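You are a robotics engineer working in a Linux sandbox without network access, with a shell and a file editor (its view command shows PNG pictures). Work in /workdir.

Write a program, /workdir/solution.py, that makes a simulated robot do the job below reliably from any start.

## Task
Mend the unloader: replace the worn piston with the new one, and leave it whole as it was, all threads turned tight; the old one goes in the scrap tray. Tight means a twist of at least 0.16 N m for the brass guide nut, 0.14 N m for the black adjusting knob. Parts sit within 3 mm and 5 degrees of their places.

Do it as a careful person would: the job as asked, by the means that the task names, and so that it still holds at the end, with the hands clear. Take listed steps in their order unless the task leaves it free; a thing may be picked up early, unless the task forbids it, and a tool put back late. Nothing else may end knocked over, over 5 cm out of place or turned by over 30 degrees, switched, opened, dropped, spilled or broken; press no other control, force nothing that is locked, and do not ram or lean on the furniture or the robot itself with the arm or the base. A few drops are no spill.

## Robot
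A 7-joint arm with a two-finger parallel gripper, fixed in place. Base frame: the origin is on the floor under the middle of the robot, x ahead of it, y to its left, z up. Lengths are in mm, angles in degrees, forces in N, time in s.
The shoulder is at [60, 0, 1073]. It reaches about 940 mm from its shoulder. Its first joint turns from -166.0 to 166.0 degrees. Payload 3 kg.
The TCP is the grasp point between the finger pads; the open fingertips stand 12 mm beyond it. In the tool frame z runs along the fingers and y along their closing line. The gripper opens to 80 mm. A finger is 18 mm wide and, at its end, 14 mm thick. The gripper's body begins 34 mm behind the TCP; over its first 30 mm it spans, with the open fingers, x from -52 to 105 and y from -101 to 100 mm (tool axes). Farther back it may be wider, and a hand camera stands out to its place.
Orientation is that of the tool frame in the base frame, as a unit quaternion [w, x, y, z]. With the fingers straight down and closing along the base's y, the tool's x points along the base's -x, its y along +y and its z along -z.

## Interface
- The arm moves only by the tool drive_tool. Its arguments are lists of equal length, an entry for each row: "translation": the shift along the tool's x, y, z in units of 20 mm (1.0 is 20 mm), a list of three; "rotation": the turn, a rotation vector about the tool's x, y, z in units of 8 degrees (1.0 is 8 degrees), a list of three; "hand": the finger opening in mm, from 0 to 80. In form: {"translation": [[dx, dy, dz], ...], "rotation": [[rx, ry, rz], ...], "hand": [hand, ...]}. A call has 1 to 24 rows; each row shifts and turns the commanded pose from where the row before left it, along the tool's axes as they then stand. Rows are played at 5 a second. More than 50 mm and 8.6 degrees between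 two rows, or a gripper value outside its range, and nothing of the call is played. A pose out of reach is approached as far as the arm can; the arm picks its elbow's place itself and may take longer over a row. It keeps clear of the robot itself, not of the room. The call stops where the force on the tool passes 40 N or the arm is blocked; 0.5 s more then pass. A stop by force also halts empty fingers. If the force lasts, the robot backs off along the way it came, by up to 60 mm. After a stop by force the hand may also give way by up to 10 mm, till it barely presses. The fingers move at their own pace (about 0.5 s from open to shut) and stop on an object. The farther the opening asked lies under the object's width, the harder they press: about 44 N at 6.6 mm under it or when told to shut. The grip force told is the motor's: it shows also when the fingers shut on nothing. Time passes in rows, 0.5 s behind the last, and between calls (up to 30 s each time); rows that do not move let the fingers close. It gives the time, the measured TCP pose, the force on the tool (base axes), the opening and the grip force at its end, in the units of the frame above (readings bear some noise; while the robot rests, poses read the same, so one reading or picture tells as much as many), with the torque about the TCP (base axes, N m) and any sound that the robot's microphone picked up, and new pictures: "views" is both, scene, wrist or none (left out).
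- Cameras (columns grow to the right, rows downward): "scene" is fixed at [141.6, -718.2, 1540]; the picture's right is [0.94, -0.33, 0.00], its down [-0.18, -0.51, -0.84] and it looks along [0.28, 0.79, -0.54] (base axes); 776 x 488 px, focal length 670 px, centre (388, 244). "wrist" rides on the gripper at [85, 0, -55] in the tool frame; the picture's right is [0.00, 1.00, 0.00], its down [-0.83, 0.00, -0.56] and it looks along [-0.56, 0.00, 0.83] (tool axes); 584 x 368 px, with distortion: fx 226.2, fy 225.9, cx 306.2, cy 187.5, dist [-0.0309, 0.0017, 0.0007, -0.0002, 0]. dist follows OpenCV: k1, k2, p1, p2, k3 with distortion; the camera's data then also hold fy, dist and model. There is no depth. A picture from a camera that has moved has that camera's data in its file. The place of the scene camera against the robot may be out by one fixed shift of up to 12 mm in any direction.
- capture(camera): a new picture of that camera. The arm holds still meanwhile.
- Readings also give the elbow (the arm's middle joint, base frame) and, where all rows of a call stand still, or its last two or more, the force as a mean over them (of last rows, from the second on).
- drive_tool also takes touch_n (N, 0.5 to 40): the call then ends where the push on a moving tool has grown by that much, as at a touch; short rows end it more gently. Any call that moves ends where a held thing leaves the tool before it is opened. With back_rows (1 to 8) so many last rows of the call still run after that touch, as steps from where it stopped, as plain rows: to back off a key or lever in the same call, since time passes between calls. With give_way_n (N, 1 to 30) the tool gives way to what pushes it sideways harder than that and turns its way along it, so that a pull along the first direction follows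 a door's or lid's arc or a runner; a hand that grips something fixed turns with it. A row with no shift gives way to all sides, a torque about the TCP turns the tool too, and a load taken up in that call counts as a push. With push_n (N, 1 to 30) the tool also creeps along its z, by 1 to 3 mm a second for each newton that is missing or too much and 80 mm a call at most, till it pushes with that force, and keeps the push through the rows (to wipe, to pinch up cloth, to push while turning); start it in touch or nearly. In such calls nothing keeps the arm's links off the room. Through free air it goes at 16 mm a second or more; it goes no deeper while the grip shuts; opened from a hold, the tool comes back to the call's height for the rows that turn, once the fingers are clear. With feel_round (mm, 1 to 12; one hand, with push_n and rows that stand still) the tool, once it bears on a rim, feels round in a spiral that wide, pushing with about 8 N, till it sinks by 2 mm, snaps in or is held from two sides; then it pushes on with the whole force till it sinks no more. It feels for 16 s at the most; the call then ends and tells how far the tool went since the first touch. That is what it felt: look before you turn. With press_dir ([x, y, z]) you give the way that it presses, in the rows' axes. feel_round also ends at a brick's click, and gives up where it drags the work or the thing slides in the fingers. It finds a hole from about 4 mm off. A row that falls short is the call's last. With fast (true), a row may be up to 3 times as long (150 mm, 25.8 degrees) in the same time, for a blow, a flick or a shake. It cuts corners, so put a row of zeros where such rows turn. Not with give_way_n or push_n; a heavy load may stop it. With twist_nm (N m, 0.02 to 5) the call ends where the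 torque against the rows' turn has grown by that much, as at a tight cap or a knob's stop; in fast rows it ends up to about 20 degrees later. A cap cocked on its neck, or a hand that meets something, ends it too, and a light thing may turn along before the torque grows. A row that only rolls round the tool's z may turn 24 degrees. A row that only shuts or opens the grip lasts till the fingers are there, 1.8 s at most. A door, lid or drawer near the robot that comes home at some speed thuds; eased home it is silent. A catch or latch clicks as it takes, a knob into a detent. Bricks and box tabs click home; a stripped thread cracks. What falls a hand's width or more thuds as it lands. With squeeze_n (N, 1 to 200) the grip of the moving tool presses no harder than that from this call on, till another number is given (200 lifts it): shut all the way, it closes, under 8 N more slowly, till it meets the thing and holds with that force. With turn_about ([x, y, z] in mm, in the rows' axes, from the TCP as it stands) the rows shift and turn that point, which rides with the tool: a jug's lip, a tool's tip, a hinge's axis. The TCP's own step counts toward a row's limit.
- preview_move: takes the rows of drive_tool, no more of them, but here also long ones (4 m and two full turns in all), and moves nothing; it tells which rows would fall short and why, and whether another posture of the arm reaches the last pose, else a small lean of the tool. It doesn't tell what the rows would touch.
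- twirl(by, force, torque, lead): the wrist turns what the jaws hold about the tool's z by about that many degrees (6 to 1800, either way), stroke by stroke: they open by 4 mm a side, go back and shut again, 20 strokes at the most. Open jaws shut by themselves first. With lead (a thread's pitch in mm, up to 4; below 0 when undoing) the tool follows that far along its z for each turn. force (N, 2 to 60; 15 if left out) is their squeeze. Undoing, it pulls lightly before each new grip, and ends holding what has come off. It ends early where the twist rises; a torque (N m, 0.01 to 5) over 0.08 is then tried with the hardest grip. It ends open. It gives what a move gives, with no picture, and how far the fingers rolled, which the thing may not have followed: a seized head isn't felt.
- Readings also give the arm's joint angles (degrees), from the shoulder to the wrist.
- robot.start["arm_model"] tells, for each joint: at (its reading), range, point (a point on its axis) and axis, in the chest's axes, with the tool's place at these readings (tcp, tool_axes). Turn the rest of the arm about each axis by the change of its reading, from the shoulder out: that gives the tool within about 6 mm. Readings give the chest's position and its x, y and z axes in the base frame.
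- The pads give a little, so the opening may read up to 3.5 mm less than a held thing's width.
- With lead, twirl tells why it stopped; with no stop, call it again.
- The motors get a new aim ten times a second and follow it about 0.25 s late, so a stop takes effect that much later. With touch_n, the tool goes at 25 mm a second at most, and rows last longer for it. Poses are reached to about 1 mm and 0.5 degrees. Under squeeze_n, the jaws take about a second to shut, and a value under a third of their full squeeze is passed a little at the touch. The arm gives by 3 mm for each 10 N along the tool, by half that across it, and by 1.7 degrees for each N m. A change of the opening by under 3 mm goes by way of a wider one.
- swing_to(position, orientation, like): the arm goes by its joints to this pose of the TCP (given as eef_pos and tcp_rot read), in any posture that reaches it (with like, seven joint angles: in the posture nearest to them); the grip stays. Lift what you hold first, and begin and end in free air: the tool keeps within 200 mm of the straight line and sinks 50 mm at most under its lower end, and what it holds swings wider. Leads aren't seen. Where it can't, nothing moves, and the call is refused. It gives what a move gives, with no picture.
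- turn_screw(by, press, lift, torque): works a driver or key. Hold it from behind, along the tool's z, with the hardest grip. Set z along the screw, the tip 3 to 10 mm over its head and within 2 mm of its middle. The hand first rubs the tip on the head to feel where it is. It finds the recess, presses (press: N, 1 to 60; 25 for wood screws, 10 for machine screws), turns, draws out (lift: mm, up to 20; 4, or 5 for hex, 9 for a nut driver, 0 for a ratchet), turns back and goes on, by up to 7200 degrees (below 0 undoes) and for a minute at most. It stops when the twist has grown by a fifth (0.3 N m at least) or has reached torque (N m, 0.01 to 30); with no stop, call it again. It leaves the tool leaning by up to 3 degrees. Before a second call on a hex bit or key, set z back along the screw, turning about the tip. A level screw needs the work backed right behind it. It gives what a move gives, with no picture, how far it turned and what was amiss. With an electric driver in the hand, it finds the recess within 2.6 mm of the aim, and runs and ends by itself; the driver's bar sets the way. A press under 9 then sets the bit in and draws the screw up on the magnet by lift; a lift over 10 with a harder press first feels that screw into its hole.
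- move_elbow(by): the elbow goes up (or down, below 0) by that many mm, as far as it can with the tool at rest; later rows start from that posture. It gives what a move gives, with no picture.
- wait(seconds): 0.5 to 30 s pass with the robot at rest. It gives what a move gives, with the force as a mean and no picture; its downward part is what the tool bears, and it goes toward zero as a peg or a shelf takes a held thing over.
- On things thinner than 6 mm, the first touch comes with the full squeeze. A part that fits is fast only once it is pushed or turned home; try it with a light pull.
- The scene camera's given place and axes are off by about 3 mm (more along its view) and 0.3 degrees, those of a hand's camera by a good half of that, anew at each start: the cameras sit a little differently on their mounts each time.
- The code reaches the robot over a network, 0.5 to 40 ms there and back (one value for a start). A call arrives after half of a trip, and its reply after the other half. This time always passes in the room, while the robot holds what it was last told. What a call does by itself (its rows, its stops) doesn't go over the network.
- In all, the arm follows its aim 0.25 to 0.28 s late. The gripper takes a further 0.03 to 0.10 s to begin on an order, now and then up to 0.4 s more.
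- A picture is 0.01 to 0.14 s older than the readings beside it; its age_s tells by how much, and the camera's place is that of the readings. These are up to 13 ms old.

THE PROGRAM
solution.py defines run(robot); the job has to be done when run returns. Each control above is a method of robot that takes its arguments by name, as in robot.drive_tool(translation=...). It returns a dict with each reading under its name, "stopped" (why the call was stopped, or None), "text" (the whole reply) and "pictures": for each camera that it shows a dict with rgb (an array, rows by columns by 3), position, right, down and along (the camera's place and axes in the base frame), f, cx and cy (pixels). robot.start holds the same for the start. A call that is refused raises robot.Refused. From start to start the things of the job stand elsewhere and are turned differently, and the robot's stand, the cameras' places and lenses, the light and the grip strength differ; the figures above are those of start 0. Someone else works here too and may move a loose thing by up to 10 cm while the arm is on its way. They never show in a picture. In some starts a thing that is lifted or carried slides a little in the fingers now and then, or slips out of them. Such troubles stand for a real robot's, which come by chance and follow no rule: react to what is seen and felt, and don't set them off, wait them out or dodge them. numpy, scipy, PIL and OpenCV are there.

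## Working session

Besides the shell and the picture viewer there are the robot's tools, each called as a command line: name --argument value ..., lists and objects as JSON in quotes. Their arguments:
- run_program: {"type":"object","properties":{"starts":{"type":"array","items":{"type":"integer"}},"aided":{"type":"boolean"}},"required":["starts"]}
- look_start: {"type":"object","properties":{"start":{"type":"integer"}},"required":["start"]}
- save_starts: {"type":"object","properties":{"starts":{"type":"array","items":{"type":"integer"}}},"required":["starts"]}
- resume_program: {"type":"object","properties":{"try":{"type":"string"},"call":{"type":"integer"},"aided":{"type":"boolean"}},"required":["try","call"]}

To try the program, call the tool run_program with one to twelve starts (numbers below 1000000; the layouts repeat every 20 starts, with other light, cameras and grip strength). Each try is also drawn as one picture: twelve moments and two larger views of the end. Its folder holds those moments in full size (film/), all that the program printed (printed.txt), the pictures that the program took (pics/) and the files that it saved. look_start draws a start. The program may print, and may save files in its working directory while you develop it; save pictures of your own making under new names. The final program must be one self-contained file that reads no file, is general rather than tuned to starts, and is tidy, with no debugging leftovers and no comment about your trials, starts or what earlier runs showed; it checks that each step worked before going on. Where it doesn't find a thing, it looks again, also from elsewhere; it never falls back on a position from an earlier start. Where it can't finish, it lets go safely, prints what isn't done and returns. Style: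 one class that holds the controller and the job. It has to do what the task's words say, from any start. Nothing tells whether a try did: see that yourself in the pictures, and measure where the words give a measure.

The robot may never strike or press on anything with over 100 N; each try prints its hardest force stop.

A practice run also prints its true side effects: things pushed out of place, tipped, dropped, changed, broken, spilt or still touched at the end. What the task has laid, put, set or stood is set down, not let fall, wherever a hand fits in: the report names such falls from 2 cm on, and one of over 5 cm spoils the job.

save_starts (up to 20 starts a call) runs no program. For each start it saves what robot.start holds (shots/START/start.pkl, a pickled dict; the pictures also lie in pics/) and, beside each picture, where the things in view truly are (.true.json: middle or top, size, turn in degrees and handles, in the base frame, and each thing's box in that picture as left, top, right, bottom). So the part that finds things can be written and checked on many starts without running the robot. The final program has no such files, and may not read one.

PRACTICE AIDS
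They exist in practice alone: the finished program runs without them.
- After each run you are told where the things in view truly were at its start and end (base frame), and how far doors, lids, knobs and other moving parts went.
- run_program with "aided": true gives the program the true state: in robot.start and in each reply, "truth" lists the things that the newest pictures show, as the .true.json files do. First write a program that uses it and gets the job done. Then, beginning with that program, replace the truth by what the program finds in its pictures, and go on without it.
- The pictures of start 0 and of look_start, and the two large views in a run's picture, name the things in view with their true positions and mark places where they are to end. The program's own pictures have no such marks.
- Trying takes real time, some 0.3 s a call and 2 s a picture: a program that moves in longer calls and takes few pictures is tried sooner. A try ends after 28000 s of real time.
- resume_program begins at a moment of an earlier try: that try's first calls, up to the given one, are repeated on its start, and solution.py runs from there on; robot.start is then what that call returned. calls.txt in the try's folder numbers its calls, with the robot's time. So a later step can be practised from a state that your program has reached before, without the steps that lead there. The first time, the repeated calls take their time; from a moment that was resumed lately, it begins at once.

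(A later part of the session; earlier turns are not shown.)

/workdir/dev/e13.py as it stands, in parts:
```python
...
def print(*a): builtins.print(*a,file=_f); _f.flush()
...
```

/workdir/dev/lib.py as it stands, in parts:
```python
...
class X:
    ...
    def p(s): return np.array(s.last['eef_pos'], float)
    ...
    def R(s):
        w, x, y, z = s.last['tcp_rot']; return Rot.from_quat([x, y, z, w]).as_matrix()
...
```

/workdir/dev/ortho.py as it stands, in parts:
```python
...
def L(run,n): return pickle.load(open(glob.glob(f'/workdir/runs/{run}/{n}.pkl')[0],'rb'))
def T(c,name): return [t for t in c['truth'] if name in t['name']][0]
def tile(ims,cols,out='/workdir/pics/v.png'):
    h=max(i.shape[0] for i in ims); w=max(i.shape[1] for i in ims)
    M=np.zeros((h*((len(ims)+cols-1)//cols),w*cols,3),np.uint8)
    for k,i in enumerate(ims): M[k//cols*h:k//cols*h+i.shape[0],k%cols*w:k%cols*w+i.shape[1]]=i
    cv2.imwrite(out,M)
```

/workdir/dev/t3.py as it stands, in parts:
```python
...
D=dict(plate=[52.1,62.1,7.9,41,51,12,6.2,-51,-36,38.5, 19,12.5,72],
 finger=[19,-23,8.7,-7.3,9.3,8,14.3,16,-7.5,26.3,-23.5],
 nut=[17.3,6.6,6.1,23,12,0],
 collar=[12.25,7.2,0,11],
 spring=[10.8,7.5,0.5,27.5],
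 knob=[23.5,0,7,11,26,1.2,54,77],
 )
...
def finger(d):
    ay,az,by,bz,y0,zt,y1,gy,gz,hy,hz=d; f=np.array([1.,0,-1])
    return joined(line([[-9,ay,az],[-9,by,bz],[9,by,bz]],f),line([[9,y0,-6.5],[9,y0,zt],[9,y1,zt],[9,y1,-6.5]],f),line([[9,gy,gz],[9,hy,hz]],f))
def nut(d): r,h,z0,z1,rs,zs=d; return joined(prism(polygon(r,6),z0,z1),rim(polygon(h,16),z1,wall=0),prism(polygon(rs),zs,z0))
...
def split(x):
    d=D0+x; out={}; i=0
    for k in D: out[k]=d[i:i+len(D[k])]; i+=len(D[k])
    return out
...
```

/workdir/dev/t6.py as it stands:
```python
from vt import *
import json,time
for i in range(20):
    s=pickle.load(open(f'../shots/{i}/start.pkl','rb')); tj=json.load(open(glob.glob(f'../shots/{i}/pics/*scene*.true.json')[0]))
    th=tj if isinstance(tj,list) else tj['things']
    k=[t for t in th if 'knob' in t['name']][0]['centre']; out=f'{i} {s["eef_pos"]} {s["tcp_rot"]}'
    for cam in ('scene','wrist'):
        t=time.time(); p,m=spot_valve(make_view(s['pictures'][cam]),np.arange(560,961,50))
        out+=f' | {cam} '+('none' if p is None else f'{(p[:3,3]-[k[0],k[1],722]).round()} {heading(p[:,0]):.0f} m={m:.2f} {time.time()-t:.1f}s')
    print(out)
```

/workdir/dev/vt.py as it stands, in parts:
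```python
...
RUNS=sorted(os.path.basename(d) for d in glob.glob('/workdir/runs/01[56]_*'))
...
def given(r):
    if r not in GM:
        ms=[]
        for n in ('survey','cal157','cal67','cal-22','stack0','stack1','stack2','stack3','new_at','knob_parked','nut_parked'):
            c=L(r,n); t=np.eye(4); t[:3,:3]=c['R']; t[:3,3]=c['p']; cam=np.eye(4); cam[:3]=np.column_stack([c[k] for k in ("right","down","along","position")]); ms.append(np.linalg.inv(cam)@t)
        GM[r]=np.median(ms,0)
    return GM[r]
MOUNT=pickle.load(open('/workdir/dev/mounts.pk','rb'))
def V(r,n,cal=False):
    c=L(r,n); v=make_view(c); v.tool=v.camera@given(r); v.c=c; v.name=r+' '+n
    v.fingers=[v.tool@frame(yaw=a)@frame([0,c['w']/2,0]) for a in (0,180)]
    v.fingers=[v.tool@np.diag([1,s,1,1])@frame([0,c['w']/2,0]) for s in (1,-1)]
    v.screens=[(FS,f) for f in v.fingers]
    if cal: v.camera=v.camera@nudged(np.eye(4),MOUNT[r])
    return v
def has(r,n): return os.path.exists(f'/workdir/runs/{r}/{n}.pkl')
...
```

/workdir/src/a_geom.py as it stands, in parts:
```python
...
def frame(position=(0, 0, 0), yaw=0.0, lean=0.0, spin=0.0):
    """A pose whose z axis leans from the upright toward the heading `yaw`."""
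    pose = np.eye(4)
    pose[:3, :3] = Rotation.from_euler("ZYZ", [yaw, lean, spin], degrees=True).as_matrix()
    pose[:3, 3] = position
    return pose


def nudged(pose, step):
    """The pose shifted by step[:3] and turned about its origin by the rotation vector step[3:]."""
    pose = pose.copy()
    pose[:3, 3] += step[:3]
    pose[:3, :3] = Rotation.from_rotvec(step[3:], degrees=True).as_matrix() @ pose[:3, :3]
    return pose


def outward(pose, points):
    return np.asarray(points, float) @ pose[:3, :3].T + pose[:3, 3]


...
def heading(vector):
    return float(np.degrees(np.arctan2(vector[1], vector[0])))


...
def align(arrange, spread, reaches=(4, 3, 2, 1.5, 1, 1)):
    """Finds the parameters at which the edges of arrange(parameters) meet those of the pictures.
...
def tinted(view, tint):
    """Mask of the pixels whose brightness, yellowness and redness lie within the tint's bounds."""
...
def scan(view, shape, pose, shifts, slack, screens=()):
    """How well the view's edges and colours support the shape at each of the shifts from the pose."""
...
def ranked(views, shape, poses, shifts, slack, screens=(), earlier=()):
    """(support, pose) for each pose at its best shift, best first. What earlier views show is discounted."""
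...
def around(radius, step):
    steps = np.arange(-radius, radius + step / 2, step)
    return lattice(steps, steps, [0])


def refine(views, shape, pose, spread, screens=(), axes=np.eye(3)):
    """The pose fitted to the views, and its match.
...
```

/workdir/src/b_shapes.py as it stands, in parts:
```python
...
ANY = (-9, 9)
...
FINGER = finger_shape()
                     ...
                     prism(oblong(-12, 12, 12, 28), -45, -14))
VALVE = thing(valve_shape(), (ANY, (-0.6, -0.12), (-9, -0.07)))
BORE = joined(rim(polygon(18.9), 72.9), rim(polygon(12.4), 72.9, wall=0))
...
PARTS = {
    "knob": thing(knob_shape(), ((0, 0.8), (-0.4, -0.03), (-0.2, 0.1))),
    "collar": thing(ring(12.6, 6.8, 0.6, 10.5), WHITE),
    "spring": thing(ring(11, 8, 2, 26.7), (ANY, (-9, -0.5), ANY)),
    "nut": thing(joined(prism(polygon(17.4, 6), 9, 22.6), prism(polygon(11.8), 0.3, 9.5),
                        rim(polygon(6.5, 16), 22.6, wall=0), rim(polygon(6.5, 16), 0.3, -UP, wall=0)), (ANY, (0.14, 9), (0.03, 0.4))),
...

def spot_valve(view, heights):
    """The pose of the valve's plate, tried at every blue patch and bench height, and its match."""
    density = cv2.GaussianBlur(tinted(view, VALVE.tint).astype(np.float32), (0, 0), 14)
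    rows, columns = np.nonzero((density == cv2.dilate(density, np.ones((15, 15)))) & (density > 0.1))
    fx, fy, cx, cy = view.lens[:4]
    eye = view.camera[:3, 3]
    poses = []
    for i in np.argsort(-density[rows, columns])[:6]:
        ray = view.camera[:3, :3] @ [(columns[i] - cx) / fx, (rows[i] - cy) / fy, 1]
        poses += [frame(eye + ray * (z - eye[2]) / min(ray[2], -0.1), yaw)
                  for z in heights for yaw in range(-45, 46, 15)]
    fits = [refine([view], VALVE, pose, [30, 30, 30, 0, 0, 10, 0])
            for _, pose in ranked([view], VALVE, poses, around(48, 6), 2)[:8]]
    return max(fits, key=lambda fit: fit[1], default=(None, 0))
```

```bash
cd /workdir; python3 -c "
import sys; sys.path.insert(0,'dev')
from ortho import *
ims=[]
for i,c in ((8,'scene'),(12,'scene'),(1,'scene'),(4,'wrist'),(15,'wrist'),(18,'wrist')):
    s=pickle.load(open(f'shots/{i}/start.pkl','rb')); ims.append(cv2.resize(s['pictures'][c]['rgb'][:,:,::-1],(640,403)))
tile(ims,3)
"
```

```text
(no output)
```

View /workdir/pics/v.png

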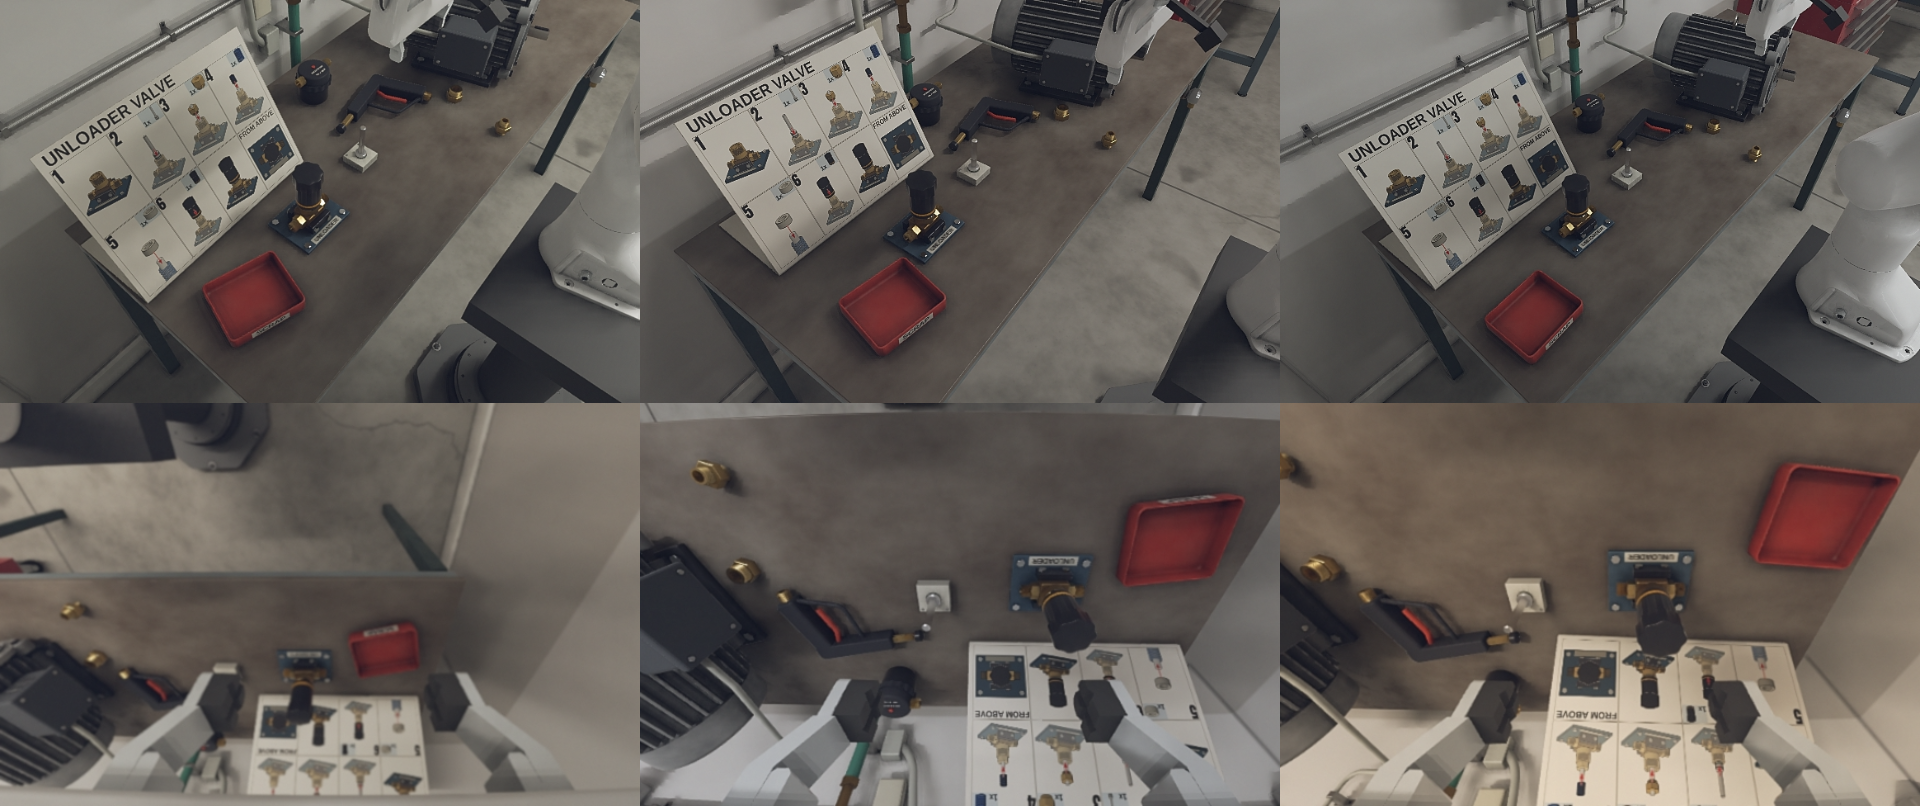

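```bash
cd /workdir; python3 - <<'E'
s=open('src/b_shapes.py').read()
old=s[s.index('def spot_valve'):]
new='''def spot_valve(view, heights):
    """(support, pose) of the plate with the knob over it, tried at each blue patch and bench height."""
    density = cv2.GaussianBlur(tinted(view, VALVE.tint).astype(np.float32), (0, 0), 14)
    rows, columns = np.nonzero((density == cv2.dilate(density, np.ones((31, 31)))) & (density > 0.08))
    fx, fy, cx, cy = view.lens[:4]
    eye = view.camera[:3, 3]
    knob, seat = PARTS["knob"], frame(62 * UP)
    found = []
    for i in np.argsort(-density[rows, columns])[:16]:
        ray = view.camera[:3, :3] @ [(columns[i] - cx) / fx, (rows[i] - cy) / fy, 1]
        poses = [frame(eye + ray * (z - eye[2]) / min(ray[2], -0.1), yaw)
                 for z in heights for yaw in range(-45, 46, 15)]
        for _, pose in ranked([view], VALVE, poses, around(54, 6), 2)[:2]:
            pose, _ = refine([view], VALVE, pose, [30, 30, 30, 0, 0, 10, 0], [(knob, pose @ seat)])
            below = scan(view, VALVE, pose, around(0, 1), 1, [(knob, pose @ seat)])[0]
            above = ranked([view], knob, [pose @ seat], around(3, 3), 1)[0][0]
            found.append((below * min(1, 0.3 + above / 0.25), pose))
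    return max(found, key=lambda entry: entry[0], default=(0, None))
'''
s=s.replace(old,new).replace('(ANY, (-0.6, -0.12), (-9, -0.07))','(ANY, (-0.6, -0.1), (-9, -0.08))')
open('src/b_shapes.py','w').write(s)
E
cd dev; sed -i 's/p,m=spot_valve/m,p=spot_valve/; s/ {s\["eef_pos"\]} {s\["tcp_rot"\]}//' t6.py; python3 t6.py
cat > t7.py <<'E'
from vt import *
K=PARTS['knob']; E=[]
for r in RUNS:
    vs=[V(r,n) for n in ('survey','cal157','cal67','cal-22')]; k=T(vs[0].c,'knob')['centre']
    m0,p0=spot_valve(vs[0],[680,720,760])
    def arr(x):
        pose=nudged(p0,[*x[:3],0,0,x[3]]); kp=pose@frame([0,0,62],x[4]); m=nudged(np.eye(4),x[5:]); out=[]
        for v in vs:
            w=Record(**vars(v)); w.camera=v.camera@m; u=Record(**vars(w)); u.screens=[]
            out+=[(w,VALVE,pose,[(K,kp)]),(w,K,kp,[])]+[(u,FINGER,f,[]) for f in v.fingers]
        return out
    x,m=align(arr,[10,10,10,5,10,3,3,3,.3,.3,.3],(6,5,4,3,2,2,1.5,1,1)); pose=arr(x)[0][2]
    # error of the mount, as apparent shift of points near the TCP
    G=np.linalg.inv(given(r)); A=G@nudged(np.eye(4),x[5:])@np.linalg.inv(G@nudged(np.eye(4),MOUNT[r]))
    e=np.r_[pose[:3,3]-[k[0],k[1],722],heading(pose[:,0]),x[4],outward(A,[0,0,10])-[0,0,10],outward(A,[0,0,70])-[0,0,70]]; E.append(e)
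    print(r,round(m0,2),(p0[:3,3]-[k[0],k[1],722]).round(1),e,round(m,2))
print(np.mean(E,0),np.std(E,0))
E
python3 t7.py
```

```text
0 | scene [-2. -1. -5.] -0 m=0.45 2.0s | wrist [-2.  0. -2.] 0 m=0.26 1.1s
1 | scene [-2. -3. -3.] 1 m=0.43 4.5s | wrist [ 2. -3. -0.] -0 m=0.47 2.9s
2 | scene [-3. -4.  1.] -0 m=0.48 2.6s | wrist [-1.  0.  4.] 0 m=0.44 2.3s
3 | scene [2. 2. 4.] -0 m=0.50 2.2s | wrist [-3.  3.  3.] 0 m=0.44 1.9s
4 | scene [4. 7. 0.] -0 m=0.49 2.3s | wrist [-1.  1. -0.] 0 m=0.38 2.2s
5 | scene [1. 7. 7.] -0 m=0.50 2.4s | wrist [-1.  1.  1.] 0 m=0.44 1.8s
6 | scene [ 5. -9. -9.] -0 m=0.39 2.0s | wrist [-4.  1. -0.] 0 m=0.43 2.3s
7 | scene [ 0.  3. -1.] -1 m=0.51 2.6s | wrist [-7. -0.  7.] 0 m=0.45 1.5s
8 | scene [-1. -7. -1.] 0 m=0.50 5.0s | wrist [ 2. -3.  3.] -0 m=0.52 3.0s
9 | scene [  2. -16.  12.] -0 m=0.46 1.9s | wrist [ 1. -1. -1.] -0 m=0.29 2.2s
10 | scene [ 5. -3.  0.] -0 m=0.49 5.3s | wrist [ 3.  0. -3.] -0 m=0.51 2.8s
11 | scene [ 8. -1.  4.] 0 m=0.45 4.7s | wrist [ 1. -1.  3.] -0 m=0.54 4.4s
12 | scene [11.  6. -1.] -0 m=0.50 4.3s | wrist [ 0.  1. -0.] -1 m=0.46 2.9s
13 | scene [-4.  1. -4.] -0 m=0.49 2.7s | wrist [-9.  1.  8.] -0 m=0.46 4.0s
14 | scene [-1. -6. -1.] 0 m=0.46 5.0s | wrist [-1. -0.  2.] -0 m=0.43 2.3s
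15 | scene [  9. -10.   1.] -0 m=0.50 1.9s | wrist [-1.  2.  4.] -0 m=0.54 5.1s
16 | scene [-6. 11.  6.] -0 m=0.46 2.7s | wrist [-4. -1.  7.] -0 m=0.40 2.0s
17 | scene [-8. -2.  9.] -0 m=0.45 2.0s | wrist [-0. -1.  0.] 0 m=0.49 3.3s
18 | scene [-5.  4.  1.] 0 m=0.47 5.8s | wrist [-0. -1.  2.] -0 m=0.55 5.3s
19 | scene [ 1.  9. -1.] 1 m=0.46 5.8s | wrist [-1. -3.  3.] -1 m=0.49 4.0s
015_start0 0.51 [-1.1 -0.6 -1.5] [ 0.13 -1.28 -0.74 -0.21 -0.64  0.06 -0.06 -0.04  0.16 -0.23 -0.04] 0.72
015_start1 0.55 [ 1.5 -3.4  0.5] [-0.73 -0.59 -0.26 -0.02 -0.58 -0.05 -0.08  0.01  0.11 -0.23  0.01] 0.8
015_start6 0.53 [-0.7  0.  -0.7] [-0.26 -0.64 -1.    0.05 -1.31 -0.07  0.02  0.01 -0.04  0.08  0.01] 0.75
015_start8 0.54 [ 2.2 -1.8  1. ] [ 0.47 -0.92 -0.95 -0.15 -1.1  -0.09  0.01  0.01 -0.22 -0.21  0.01] 0.76
016_start10 0.53 [ 3.1  0.3 -3.4] [ 0.22 -0.   -0.16  0.04 -0.09 -0.05 -0.07 -0.05 -0.09 -0.09 -0.05] 0.76
016_start11 0.56 [ 0.3 -0.6  3.5] [ 0.6   0.14 -0.67  0.11 -0.21 -0.09 -0.03  0.04 -0.17 -0.01  0.04] 0.8
016_start12 0.54 [ 0.4  1.7 -0.6] [-0.03  0.46 -0.57  0.04  0.24 -0.01 -0.01  0.    0.07  0.05  0.  ] 0.82
016_start13 0.53 [0.9 0.1 1.5] [ 0.26 -0.75 -0.4  -0.1  -1.04 -0.05 -0.02  0.   -0.05 -0.19  0.  ] 0.8
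016_start14 0.53 [-0.3 -1.   0.6] [ 0.35 -0.53 -0.37 -0.02 -1.23 -0.01 -0.06 -0.03 -0.05 -0.15 -0.03] 0.74
016_start16 0.53 [-1.2 -1.1  5.4] [-0.89  0.17  0.25 -0.02  0.32  0.11  0.02 -0.05  0.28  0.11 -0.05] 0.75
016_start2 0.52 [ 1.2 -1.3  1.4] [ 0.31  0.15 -0.24  0.31 -0.57 -0.03 -0.05 -0.07 -0.32  0.02 -0.07] 0.74
016_start3 0.52 [-0.6  1.1  0.7] [-0.01  0.35 -0.42  0.11 -0.15 -0.09 -0.07  0.09  0.01  0.1   0.09] 0.76
016_start4 0.51 [ 1.2 -0.5 -3. ] [-0.17  0.22 -0.4   0.05  0.45 -0.04 -0.02  0.   -0.01  0.08  0.  ] 0.72
016_start5 0.55 [-1.1 -0.1  1.7] [-0.18  0.68 -0.32 -0.08  1.13  0.   -0.01  0.01  0.06  0.17  0.01] 0.8
016_start7 0.54 [-0.4 -1.4 -0. ] [-0.87 -0.1  -0.65  0.09 -0.7   0.24 -0.08 -0.12  0.44 -0.13 -0.12] 0.78
016_start9 0.53 [ 0.5 -0.4  0.1] [ 0.68 -1.19 -0.74 -0.14 -1.52 -0.18  0.01 -0.03 -0.41 -0.24 -0.03] 0.75
[-0.01 -0.24 -0.48  0.   -0.44 -0.02 -0.03 -0.01 -0.01 -0.06 -0.01] [0.47 0.59 0.31 0.12 0.71 0.09 0.04 0.05 0.21 0.14 0.05]
```

```bash
cd /workdir/dev; cat > t8.py <<'E'
from vt import *
K=PARTS['knob']
for r in ('015_start0','015_start8','016_start9','016_start7','016_start16','016_start5'):
    k=T(L(r,'survey'),'knob')['centre']; p0=frame([k[0],k[1],722]); kp=p0@frame([0,0,62])
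    lg=open(glob.glob(f'../runs/{r}/log.txt')[0] if glob.glob(f'../runs/{r}/log.txt') else f'../runs/{r}/printed.txt').read()
    print(r,'mech',np.mean([[float(a) for a in l[l.index('[')+1:l.index(']')].split()] for l in lg.split('\n') if l.startswith('axis')],0))
    for n in ('survey','cal157','cal67','cal-22','back5'):
        if not has(r,n): continue
        v=V(r,n,True); p,m=refine([v],VALVE,p0,[9,9,0,0,0,5,0],[(K,kp)]); q,m2=refine([v],K,kp,[9,9,0,0,0,5,0])
        print('  ',n,v.c['age_s'],(p-p0)[:2,3],round(heading(p[:,0]),2),(q-p0)[:2,3],round(heading(q[:,0]),2),'tool',v.tool[:3,3]-v.c['p'])
E
python3 t8.py
```

```text
015_start0 mech [ 0.04 -0.08]
   survey 0.136 [ 0.21 -0.3 ] 0.02 [ 1.01 -0.13] -0.6 tool [ 0.   -0.11 -0.01]
   cal157 0.136 [-0.3  -1.54] -0.19 [-0.26 -1.77] 0.23 tool [ 0.7  -1.11  0.08]
   cal67 0.134 [-0.07 -1.29] -0.09 [-0.21 -1.72] -0.22 tool [-0.06 -0.61 -0.11]
   cal-22 0.132 [ 0.53 -0.24] 0.18 [ 0.04 -0.15] 0.02 tool [ 0.27  0.22 -0.19]
015_start8 mech [-0.06 -0.03]
   survey 0.027 [-0.25  0.13] -0.02 [-0.61  0.15] -0.31 tool [-0.02  0.05  0.1 ]
   cal157 0.036 [ 1.15 -1.52] -0.19 [ 1.05 -1.53] -0.16 tool [ 0.45 -1.18 -0.11]
   cal67 0.053 [-0.62 -1.96] -0.06 [-0.66 -1.51] -0.51 tool [-0.47 -0.91  0.03]
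   cal-22 0.035 [0.22 0.01] 0.12 [0.06 0.1 ] 0.3 tool [ 0.19  0.08 -0.  ]
   back5 0.031 [0.13 0.13] 0.11 [-0.04  0.15] -0.35 tool [ 0.11 -0.12  0.07]
016_start9 mech [ 0.01 -0.1 ]
   survey 0.098 [-0.34 -0.12] 0.07 [-0.72 -0.09] -0.26 tool [-0.24 -0.    0.05]
   cal157 0.097 [ 1.22 -2.25] 0.13 [ 1.56 -1.96] 0.22 tool [ 1.12 -0.94  0.18]
   cal67 0.109 [-0.21 -2.16] -0.02 [-0.44 -2.33] 0.64 tool [ 0.25 -1.12 -0.02]
   cal-22 0.121 [-0.06  0.33] 0.32 [-0.45  0.57] 0.39 tool [0.28 0.12 0.05]
   back5 0.105 [-0.58  0.04] 0.14 [-0.73  0.44] 0.52 tool [ 0.14  0.19 -0.08]
016_start7 mech [ 0.04 -0.07]
   survey 0.051 [0.57 0.25] -0.05 [0.19 0.13] -0.71 tool [-0.09 -0.03  0.17]
   cal157 0.026 [-0.77  0.22] -0.08 [-0.81 -0.07] 0.8 tool [-0.89  0.35 -0.34]
   cal67 0.05 [-1.28  0.17] -0.1 [-1.31  0.26] 1.26 tool [-0.7   0.59 -0.01]
   cal-22 0.049 [-0.2  -0.18] 0.18 [-0.47 -0.12] 0.53 tool [-0.09 -0.51 -0.17]
016_start16 mech [ 0.   -0.08]
   survey 0.12 [-0.07  0.08] 0.04 [-0.78 -0.06] -0.45 tool [-0.06  0.29  0.09]
   cal157 0.124 [-1.44  0.86] -0.17 [-1.33  0.79] -0.47 tool [-1.42  0.64  0.46]
   cal67 0.121 [-0.33  0.24] 0.05 [-0.66  0.38] 0.92 tool [-0.07  0.64 -0.02]
   cal-22 0.119 [-0.36 -0.4 ] 0.16 [-0.68 -0.26] -0.1 tool [-0.55 -0.51  0.29]
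016_start5 mech [ 0.04 -0.07]
   survey 0.025 [-0.14  0.16] 0.02 [-0.5   0.11] -0.34 tool [ 0.09  0.19 -0.13]
   cal157 0.032 [-0.27  1.63] -0.09 [0.04 1.21] 0.25 tool [-0.39  1.57  0.04]
   cal67 0.037 [0.29 0.33] -0.12 [0.08 0.52] 0.88 tool [ 0.34  0.89 -0.24]
   cal-22 0.043 [-0.27  0.02] -0.13 [-0.43  0.05] -0.04 tool [-0.13 -0.2  -0.19]
   back5 0.043 [-0.43  0.11] 0.09 [-0.53  0.18] 0.25 tool [-0.25 -0.08 -0.2 ]
```

```bash
cd /workdir/dev; cat > t9.py <<'E'
from vt import *
from scipy.optimize import least_squares
for r in RUNS[:10]:
    Ts=[];Cs=[]
    for f in glob.glob(f'../runs/{r}/*.pkl'):
        c=pickle.load(open(f,'rb'))
        if 'dist' not in c: continue
        t=np.eye(4); t[:3,:3]=c['R']; t[:3,3]=c['p']; cam=np.eye(4); cam[:3]=np.column_stack([c[k] for k in ("right","down","along","position")]); Ts.append(t); Cs.append(cam)
    Ts=np.array(Ts);Cs=np.array(Cs); M0=np.linalg.inv(Ts[0])@Cs[0]
    def res(x):
        P=Ts@nudged(M0,x[:6]); R=Rotation.from_rotvec(x[9:],degrees=True).as_matrix()@P[:,:3,:3]
        return np.c_[P[:,:3,3]+x[6:9]-Cs[:,:3,3],Rotation.from_matrix(R@Cs[:,:3,:3].transpose(0,2,1)).as_rotvec(degrees=True)].ravel()
    x=least_squares(res,np.zeros(12),loss='soft_l1',f_scale=.2).x
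    x=least_squares(lambda x:np.r_[res(x),x[8],x[11]],np.zeros(12),loss='soft_l1',f_scale=.2).x
    print(r,'mount',nudged(M0,x[:6])[:3,3],'world',x[6:],'res',res(x).reshape(-1,6).std(0))
E
python3 t9.py
```

```text
015_start0 mount [ 85.03   0.05 -54.9 ] world [ 0.36 -0.6   0.01  0.03  0.   -0.  ] res [0.2  0.22 0.19 0.04 0.05 0.06]
015_start1 mount [ 85.08   0.04 -54.9 ] world [-0.52 -0.43 -0.   -0.    0.03 -0.  ] res [0.16 0.21 0.16 0.05 0.04 0.04]
015_start6 mount [ 85.05   0.01 -54.88] world [ 0.35 -0.35  0.01  0.08  0.08  0.  ] res [0.18 0.18 0.15 0.03 0.04 0.05]
015_start8 mount [ 85.02  -0.07 -54.88] world [ 0.22 -0.56  0.01 -0.06 -0.08  0.  ] res [0.16 0.17 0.16 0.05 0.05 0.04]
016_start10 mount [ 85.11   0.08 -54.89] world [ 0.43  0.46  0.01 -0.07  0.08 -0.  ] res [0.15 0.17 0.18 0.04 0.04 0.05]
016_start11 mount [ 85.1   -0.03 -54.91] world [ 0.3   0.64  0.01 -0.05 -0.05 -0.  ] res [0.17 0.19 0.15 0.04 0.04 0.05]
016_start12 mount [ 85.08   0.01 -54.89] world [ 0.03  0.6   0.01  0.01  0.03 -0.  ] res [0.2  0.2  0.15 0.05 0.05 0.04]
016_start13 mount [ 85.09  -0.   -54.91] world [ 0.06 -0.5   0.01 -0.   -0.08  0.  ] res [0.17 0.18 0.18 0.05 0.05 0.05]
016_start14 mount [ 85.06  -0.   -54.89] world [ 0.35 -0.45  0.01  0.06  0.01  0.  ] res [0.13 0.17 0.17 0.04 0.04 0.04]
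016_start16 mount [ 85.03   0.01 -54.93] world [-0.71  0.21  0.    0.02  0.08  0.  ] res [0.16 0.18 0.19 0.04 0.03 0.05]
```

```bash
cd /workdir/dev; python3 - <<'E'
s=open('vt.py').read()
s=s.replace("v.tool=v.camera@given(r);","v.tool=np.eye(4); v.tool[:3,:3]=c['R']; v.tool[:3,3]=c['p']; v.camera=v.tool@EYE;")
s=s.replace("MOUNT=pickle","EYE=np.eye(4); EYE[:3]=np.column_stack([[0,1,0],[-.8269,0,-.5623],[-.5623,0,.8269],[85,0,-55]])\nMOUNT=pickle")
open('vt.py','w').write(s)
s=open('t3.py').read()
s=s.replace("[9,by,bz]],f)","[9,by,bz]],f,spacing=1.55)").replace("[9,y1,-6.5]],f)","[9,y1,-5]],f,spacing=1.55)").replace("[9,y0,-6.5]","[9,y0,-5]").replace("[9,hy,hz]],f)","[9,hy,hz]],f,spacing=1.55)")
s=s.replace("finger=[19,-23,8.7,-7.3,9.3,8,14.3,16,-7.5,26.3,-23.5]","finger=[17.5,-23.8,8.04,-5.94,9.41,9.49,14.37,16.57,-7.12,27.04,-23.01]")
s=s.replace("knob=[23.5,0,7,11,26,1.2,54,77]","knob=[24,0,7.5,12.6,26,1.4,52,76.2]").replace("nut=[17.3,6.6,6.1,23,12,0]","nut=[17.3,6.6,9.1,22.6,12,0]")
open('t3.py','w').write(s)
E
sed -i 's/G=np.linalg.inv(given(r));/G=EYE;/' t7.py; python3 t3.py | head -8; python3 t4.py; python3 t7.py
```

```text
015_start0 0.51 [-1.5 -0.5 -2.1] [-0.18 -0.79 -0.37 -0.17  0.51 -0.15 -0.39  0.02 -0.01 -0.4   0.02] 0.73
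015_start1 0.55 [ 2.4 -3.3  0.5] [ 0.05 -0.16 -0.4  -0.01  0.22  0.5  -0.31  0.18  0.54 -0.29  0.18] 0.81
015_start6 0.53 [-0.7 -0.3 -0.3] [-0.34 -0.39 -0.8   0.06 -1.01 -0.27 -0.11  0.2  -0.16  0.05  0.2 ] 0.77
015_start8 0.54 [ 1.5 -1.   0.8] [ 0.04 -0.25 -0.39 -0.14 -0.83 -0.34 -0.57  0.05 -0.44 -0.67  0.05] 0.79
016_start10 0.53 [ 3.4  0.5 -3. ] [ 0.04 -0.2  -0.18  0.02 -0.91 -0.23  0.34  0.12 -0.12  0.2   0.12] 0.77
016_start11 0.56 [-0.3 -0.9  3.5] [-0.09 -0.15 -0.34 -0.   -0.1  -0.28  0.41  0.09 -0.3   0.35  0.09] 0.82
016_start12 0.54 [ 0.2  0.6 -0.8] [-0.17 -0.31 -0.54 -0.03 -0.69  0.08  0.45  0.1   0.15  0.42  0.1 ] 0.83
016_start13 0.53 [0.3 0.3 1.2] [ 0.12 -0.11 -0.25 -0.06 -0.44 -0.04 -0.45 -0.01 -0.11 -0.46 -0.01] 0.81
016_start14 0.53 [-0.4 -1.3  0.6] [ 0.13 -0.13 -0.38  0.03 -0.64 -0.28 -0.34  0.17 -0.25 -0.27  0.17] 0.74
016_start16 0.53 [-0.1 -1.4  5.6] [ 0.21  0.1  -0.45  0.02 -0.75  0.75  0.15  0.17  0.81  0.17  0.17] 0.75
016_start2 0.52 [ 0.3 -1.7  1.4] [-0.28 -0.07 -0.12  0.15 -0.47 -0.42 -0.33  0.   -0.6  -0.17  0.  ] 0.77
016_start3 0.52 [-0.7  0.9  0.5] [ 0.06 -0.17 -0.4  -0.04 -0.41  0.12  0.34  0.15  0.13  0.39  0.15] 0.76
016_start4 0.51 [ 1.2 -0.1 -2.8] [ 0.09 -0.08 -0.48 -0.05  0.    0.21  0.28  0.14  0.21  0.22  0.14] 0.72
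016_start5 0.55 [-1.  -1.6  1.6] [-0.06 -0.14 -0.56  0.01 -0.13  0.28  0.68  0.11  0.24  0.7   0.11] 0.82
016_start7 0.53 [ 0.3 -2.1 -0.1] [-0.13 -0.27 -0.68  0.06 -0.69  0.66  0.04 -0.03  0.72 -0.03 -0.03] 0.77
016_start9 0.53 [0.1 0.5 0.4] [ 0.06 -0.39 -0.73  0.02 -0.77 -0.66 -0.31  0.17 -0.69 -0.49  0.17] 0.79
[-0.03 -0.22 -0.44 -0.01 -0.44 -0.   -0.01  0.1   0.01 -0.02  0.1 ] [0.15 0.19 0.18 0.07 0.42 0.39 0.38 0.07 0.42 0.38 0.07]Traceback (most recent call last):
  File "/workdir/dev/t3.py", line 65, in <module>
    x,m=align(arr,[2]*ND+[1,1,1,.2,.2,.2]*len(rs),(4,3,2,2,1.5,1.5,1,1,1)); print(m); print(x[ND:].reshape(-1,6).mean(0))
        ~~~~~^^^^^^^^^^^^^^^^^^^^^^^^^^^^^^^^^^^^^^^^^^^^^^^^^^^^^^^^^^^^^
  File "/workdir/src/a_geom.py", line 203, in align
    moved = [project(case[i][0], outward(case[i][2], case[i][1].edges[shown, 0])) for case in varied]
                                                     ~~~~~~~~~~~~~~~~^^^^^^^^^^
IndexError: index 62 is out of bounds for axis 0 with size 62
Traceback (most recent call last):
  File "/workdir/dev/t4.py", line 36, in <module>
    x,m=align(arr,[3]*nd+[.3,.3,.5]*len(rs),(4,3,2,2,1.5,1.5,1,1,1)); print(name,d0+x[:nd],round(m,2),x[nd:].reshape(-1,3).mean(0),x[nd:].reshape(-1,3).std(0))
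        ~~~~~^^^^^^^^^^^^^^^^^^^^^^^^^^^^^^^^^^^^^^^^^^^^^^^^^^^^^^^
  File "/workdir/src/a_geom.py", line 203, in align
    moved = [project(case[i][0], outward(case[i][2], case[i][1].edges[shown, 0])) for case in varied]
                                                     ~~~~~~~~~~~~~~~~^^^^^^^^^^
IndexError: index 880 is out of bounds for axis 0 with size 880
```

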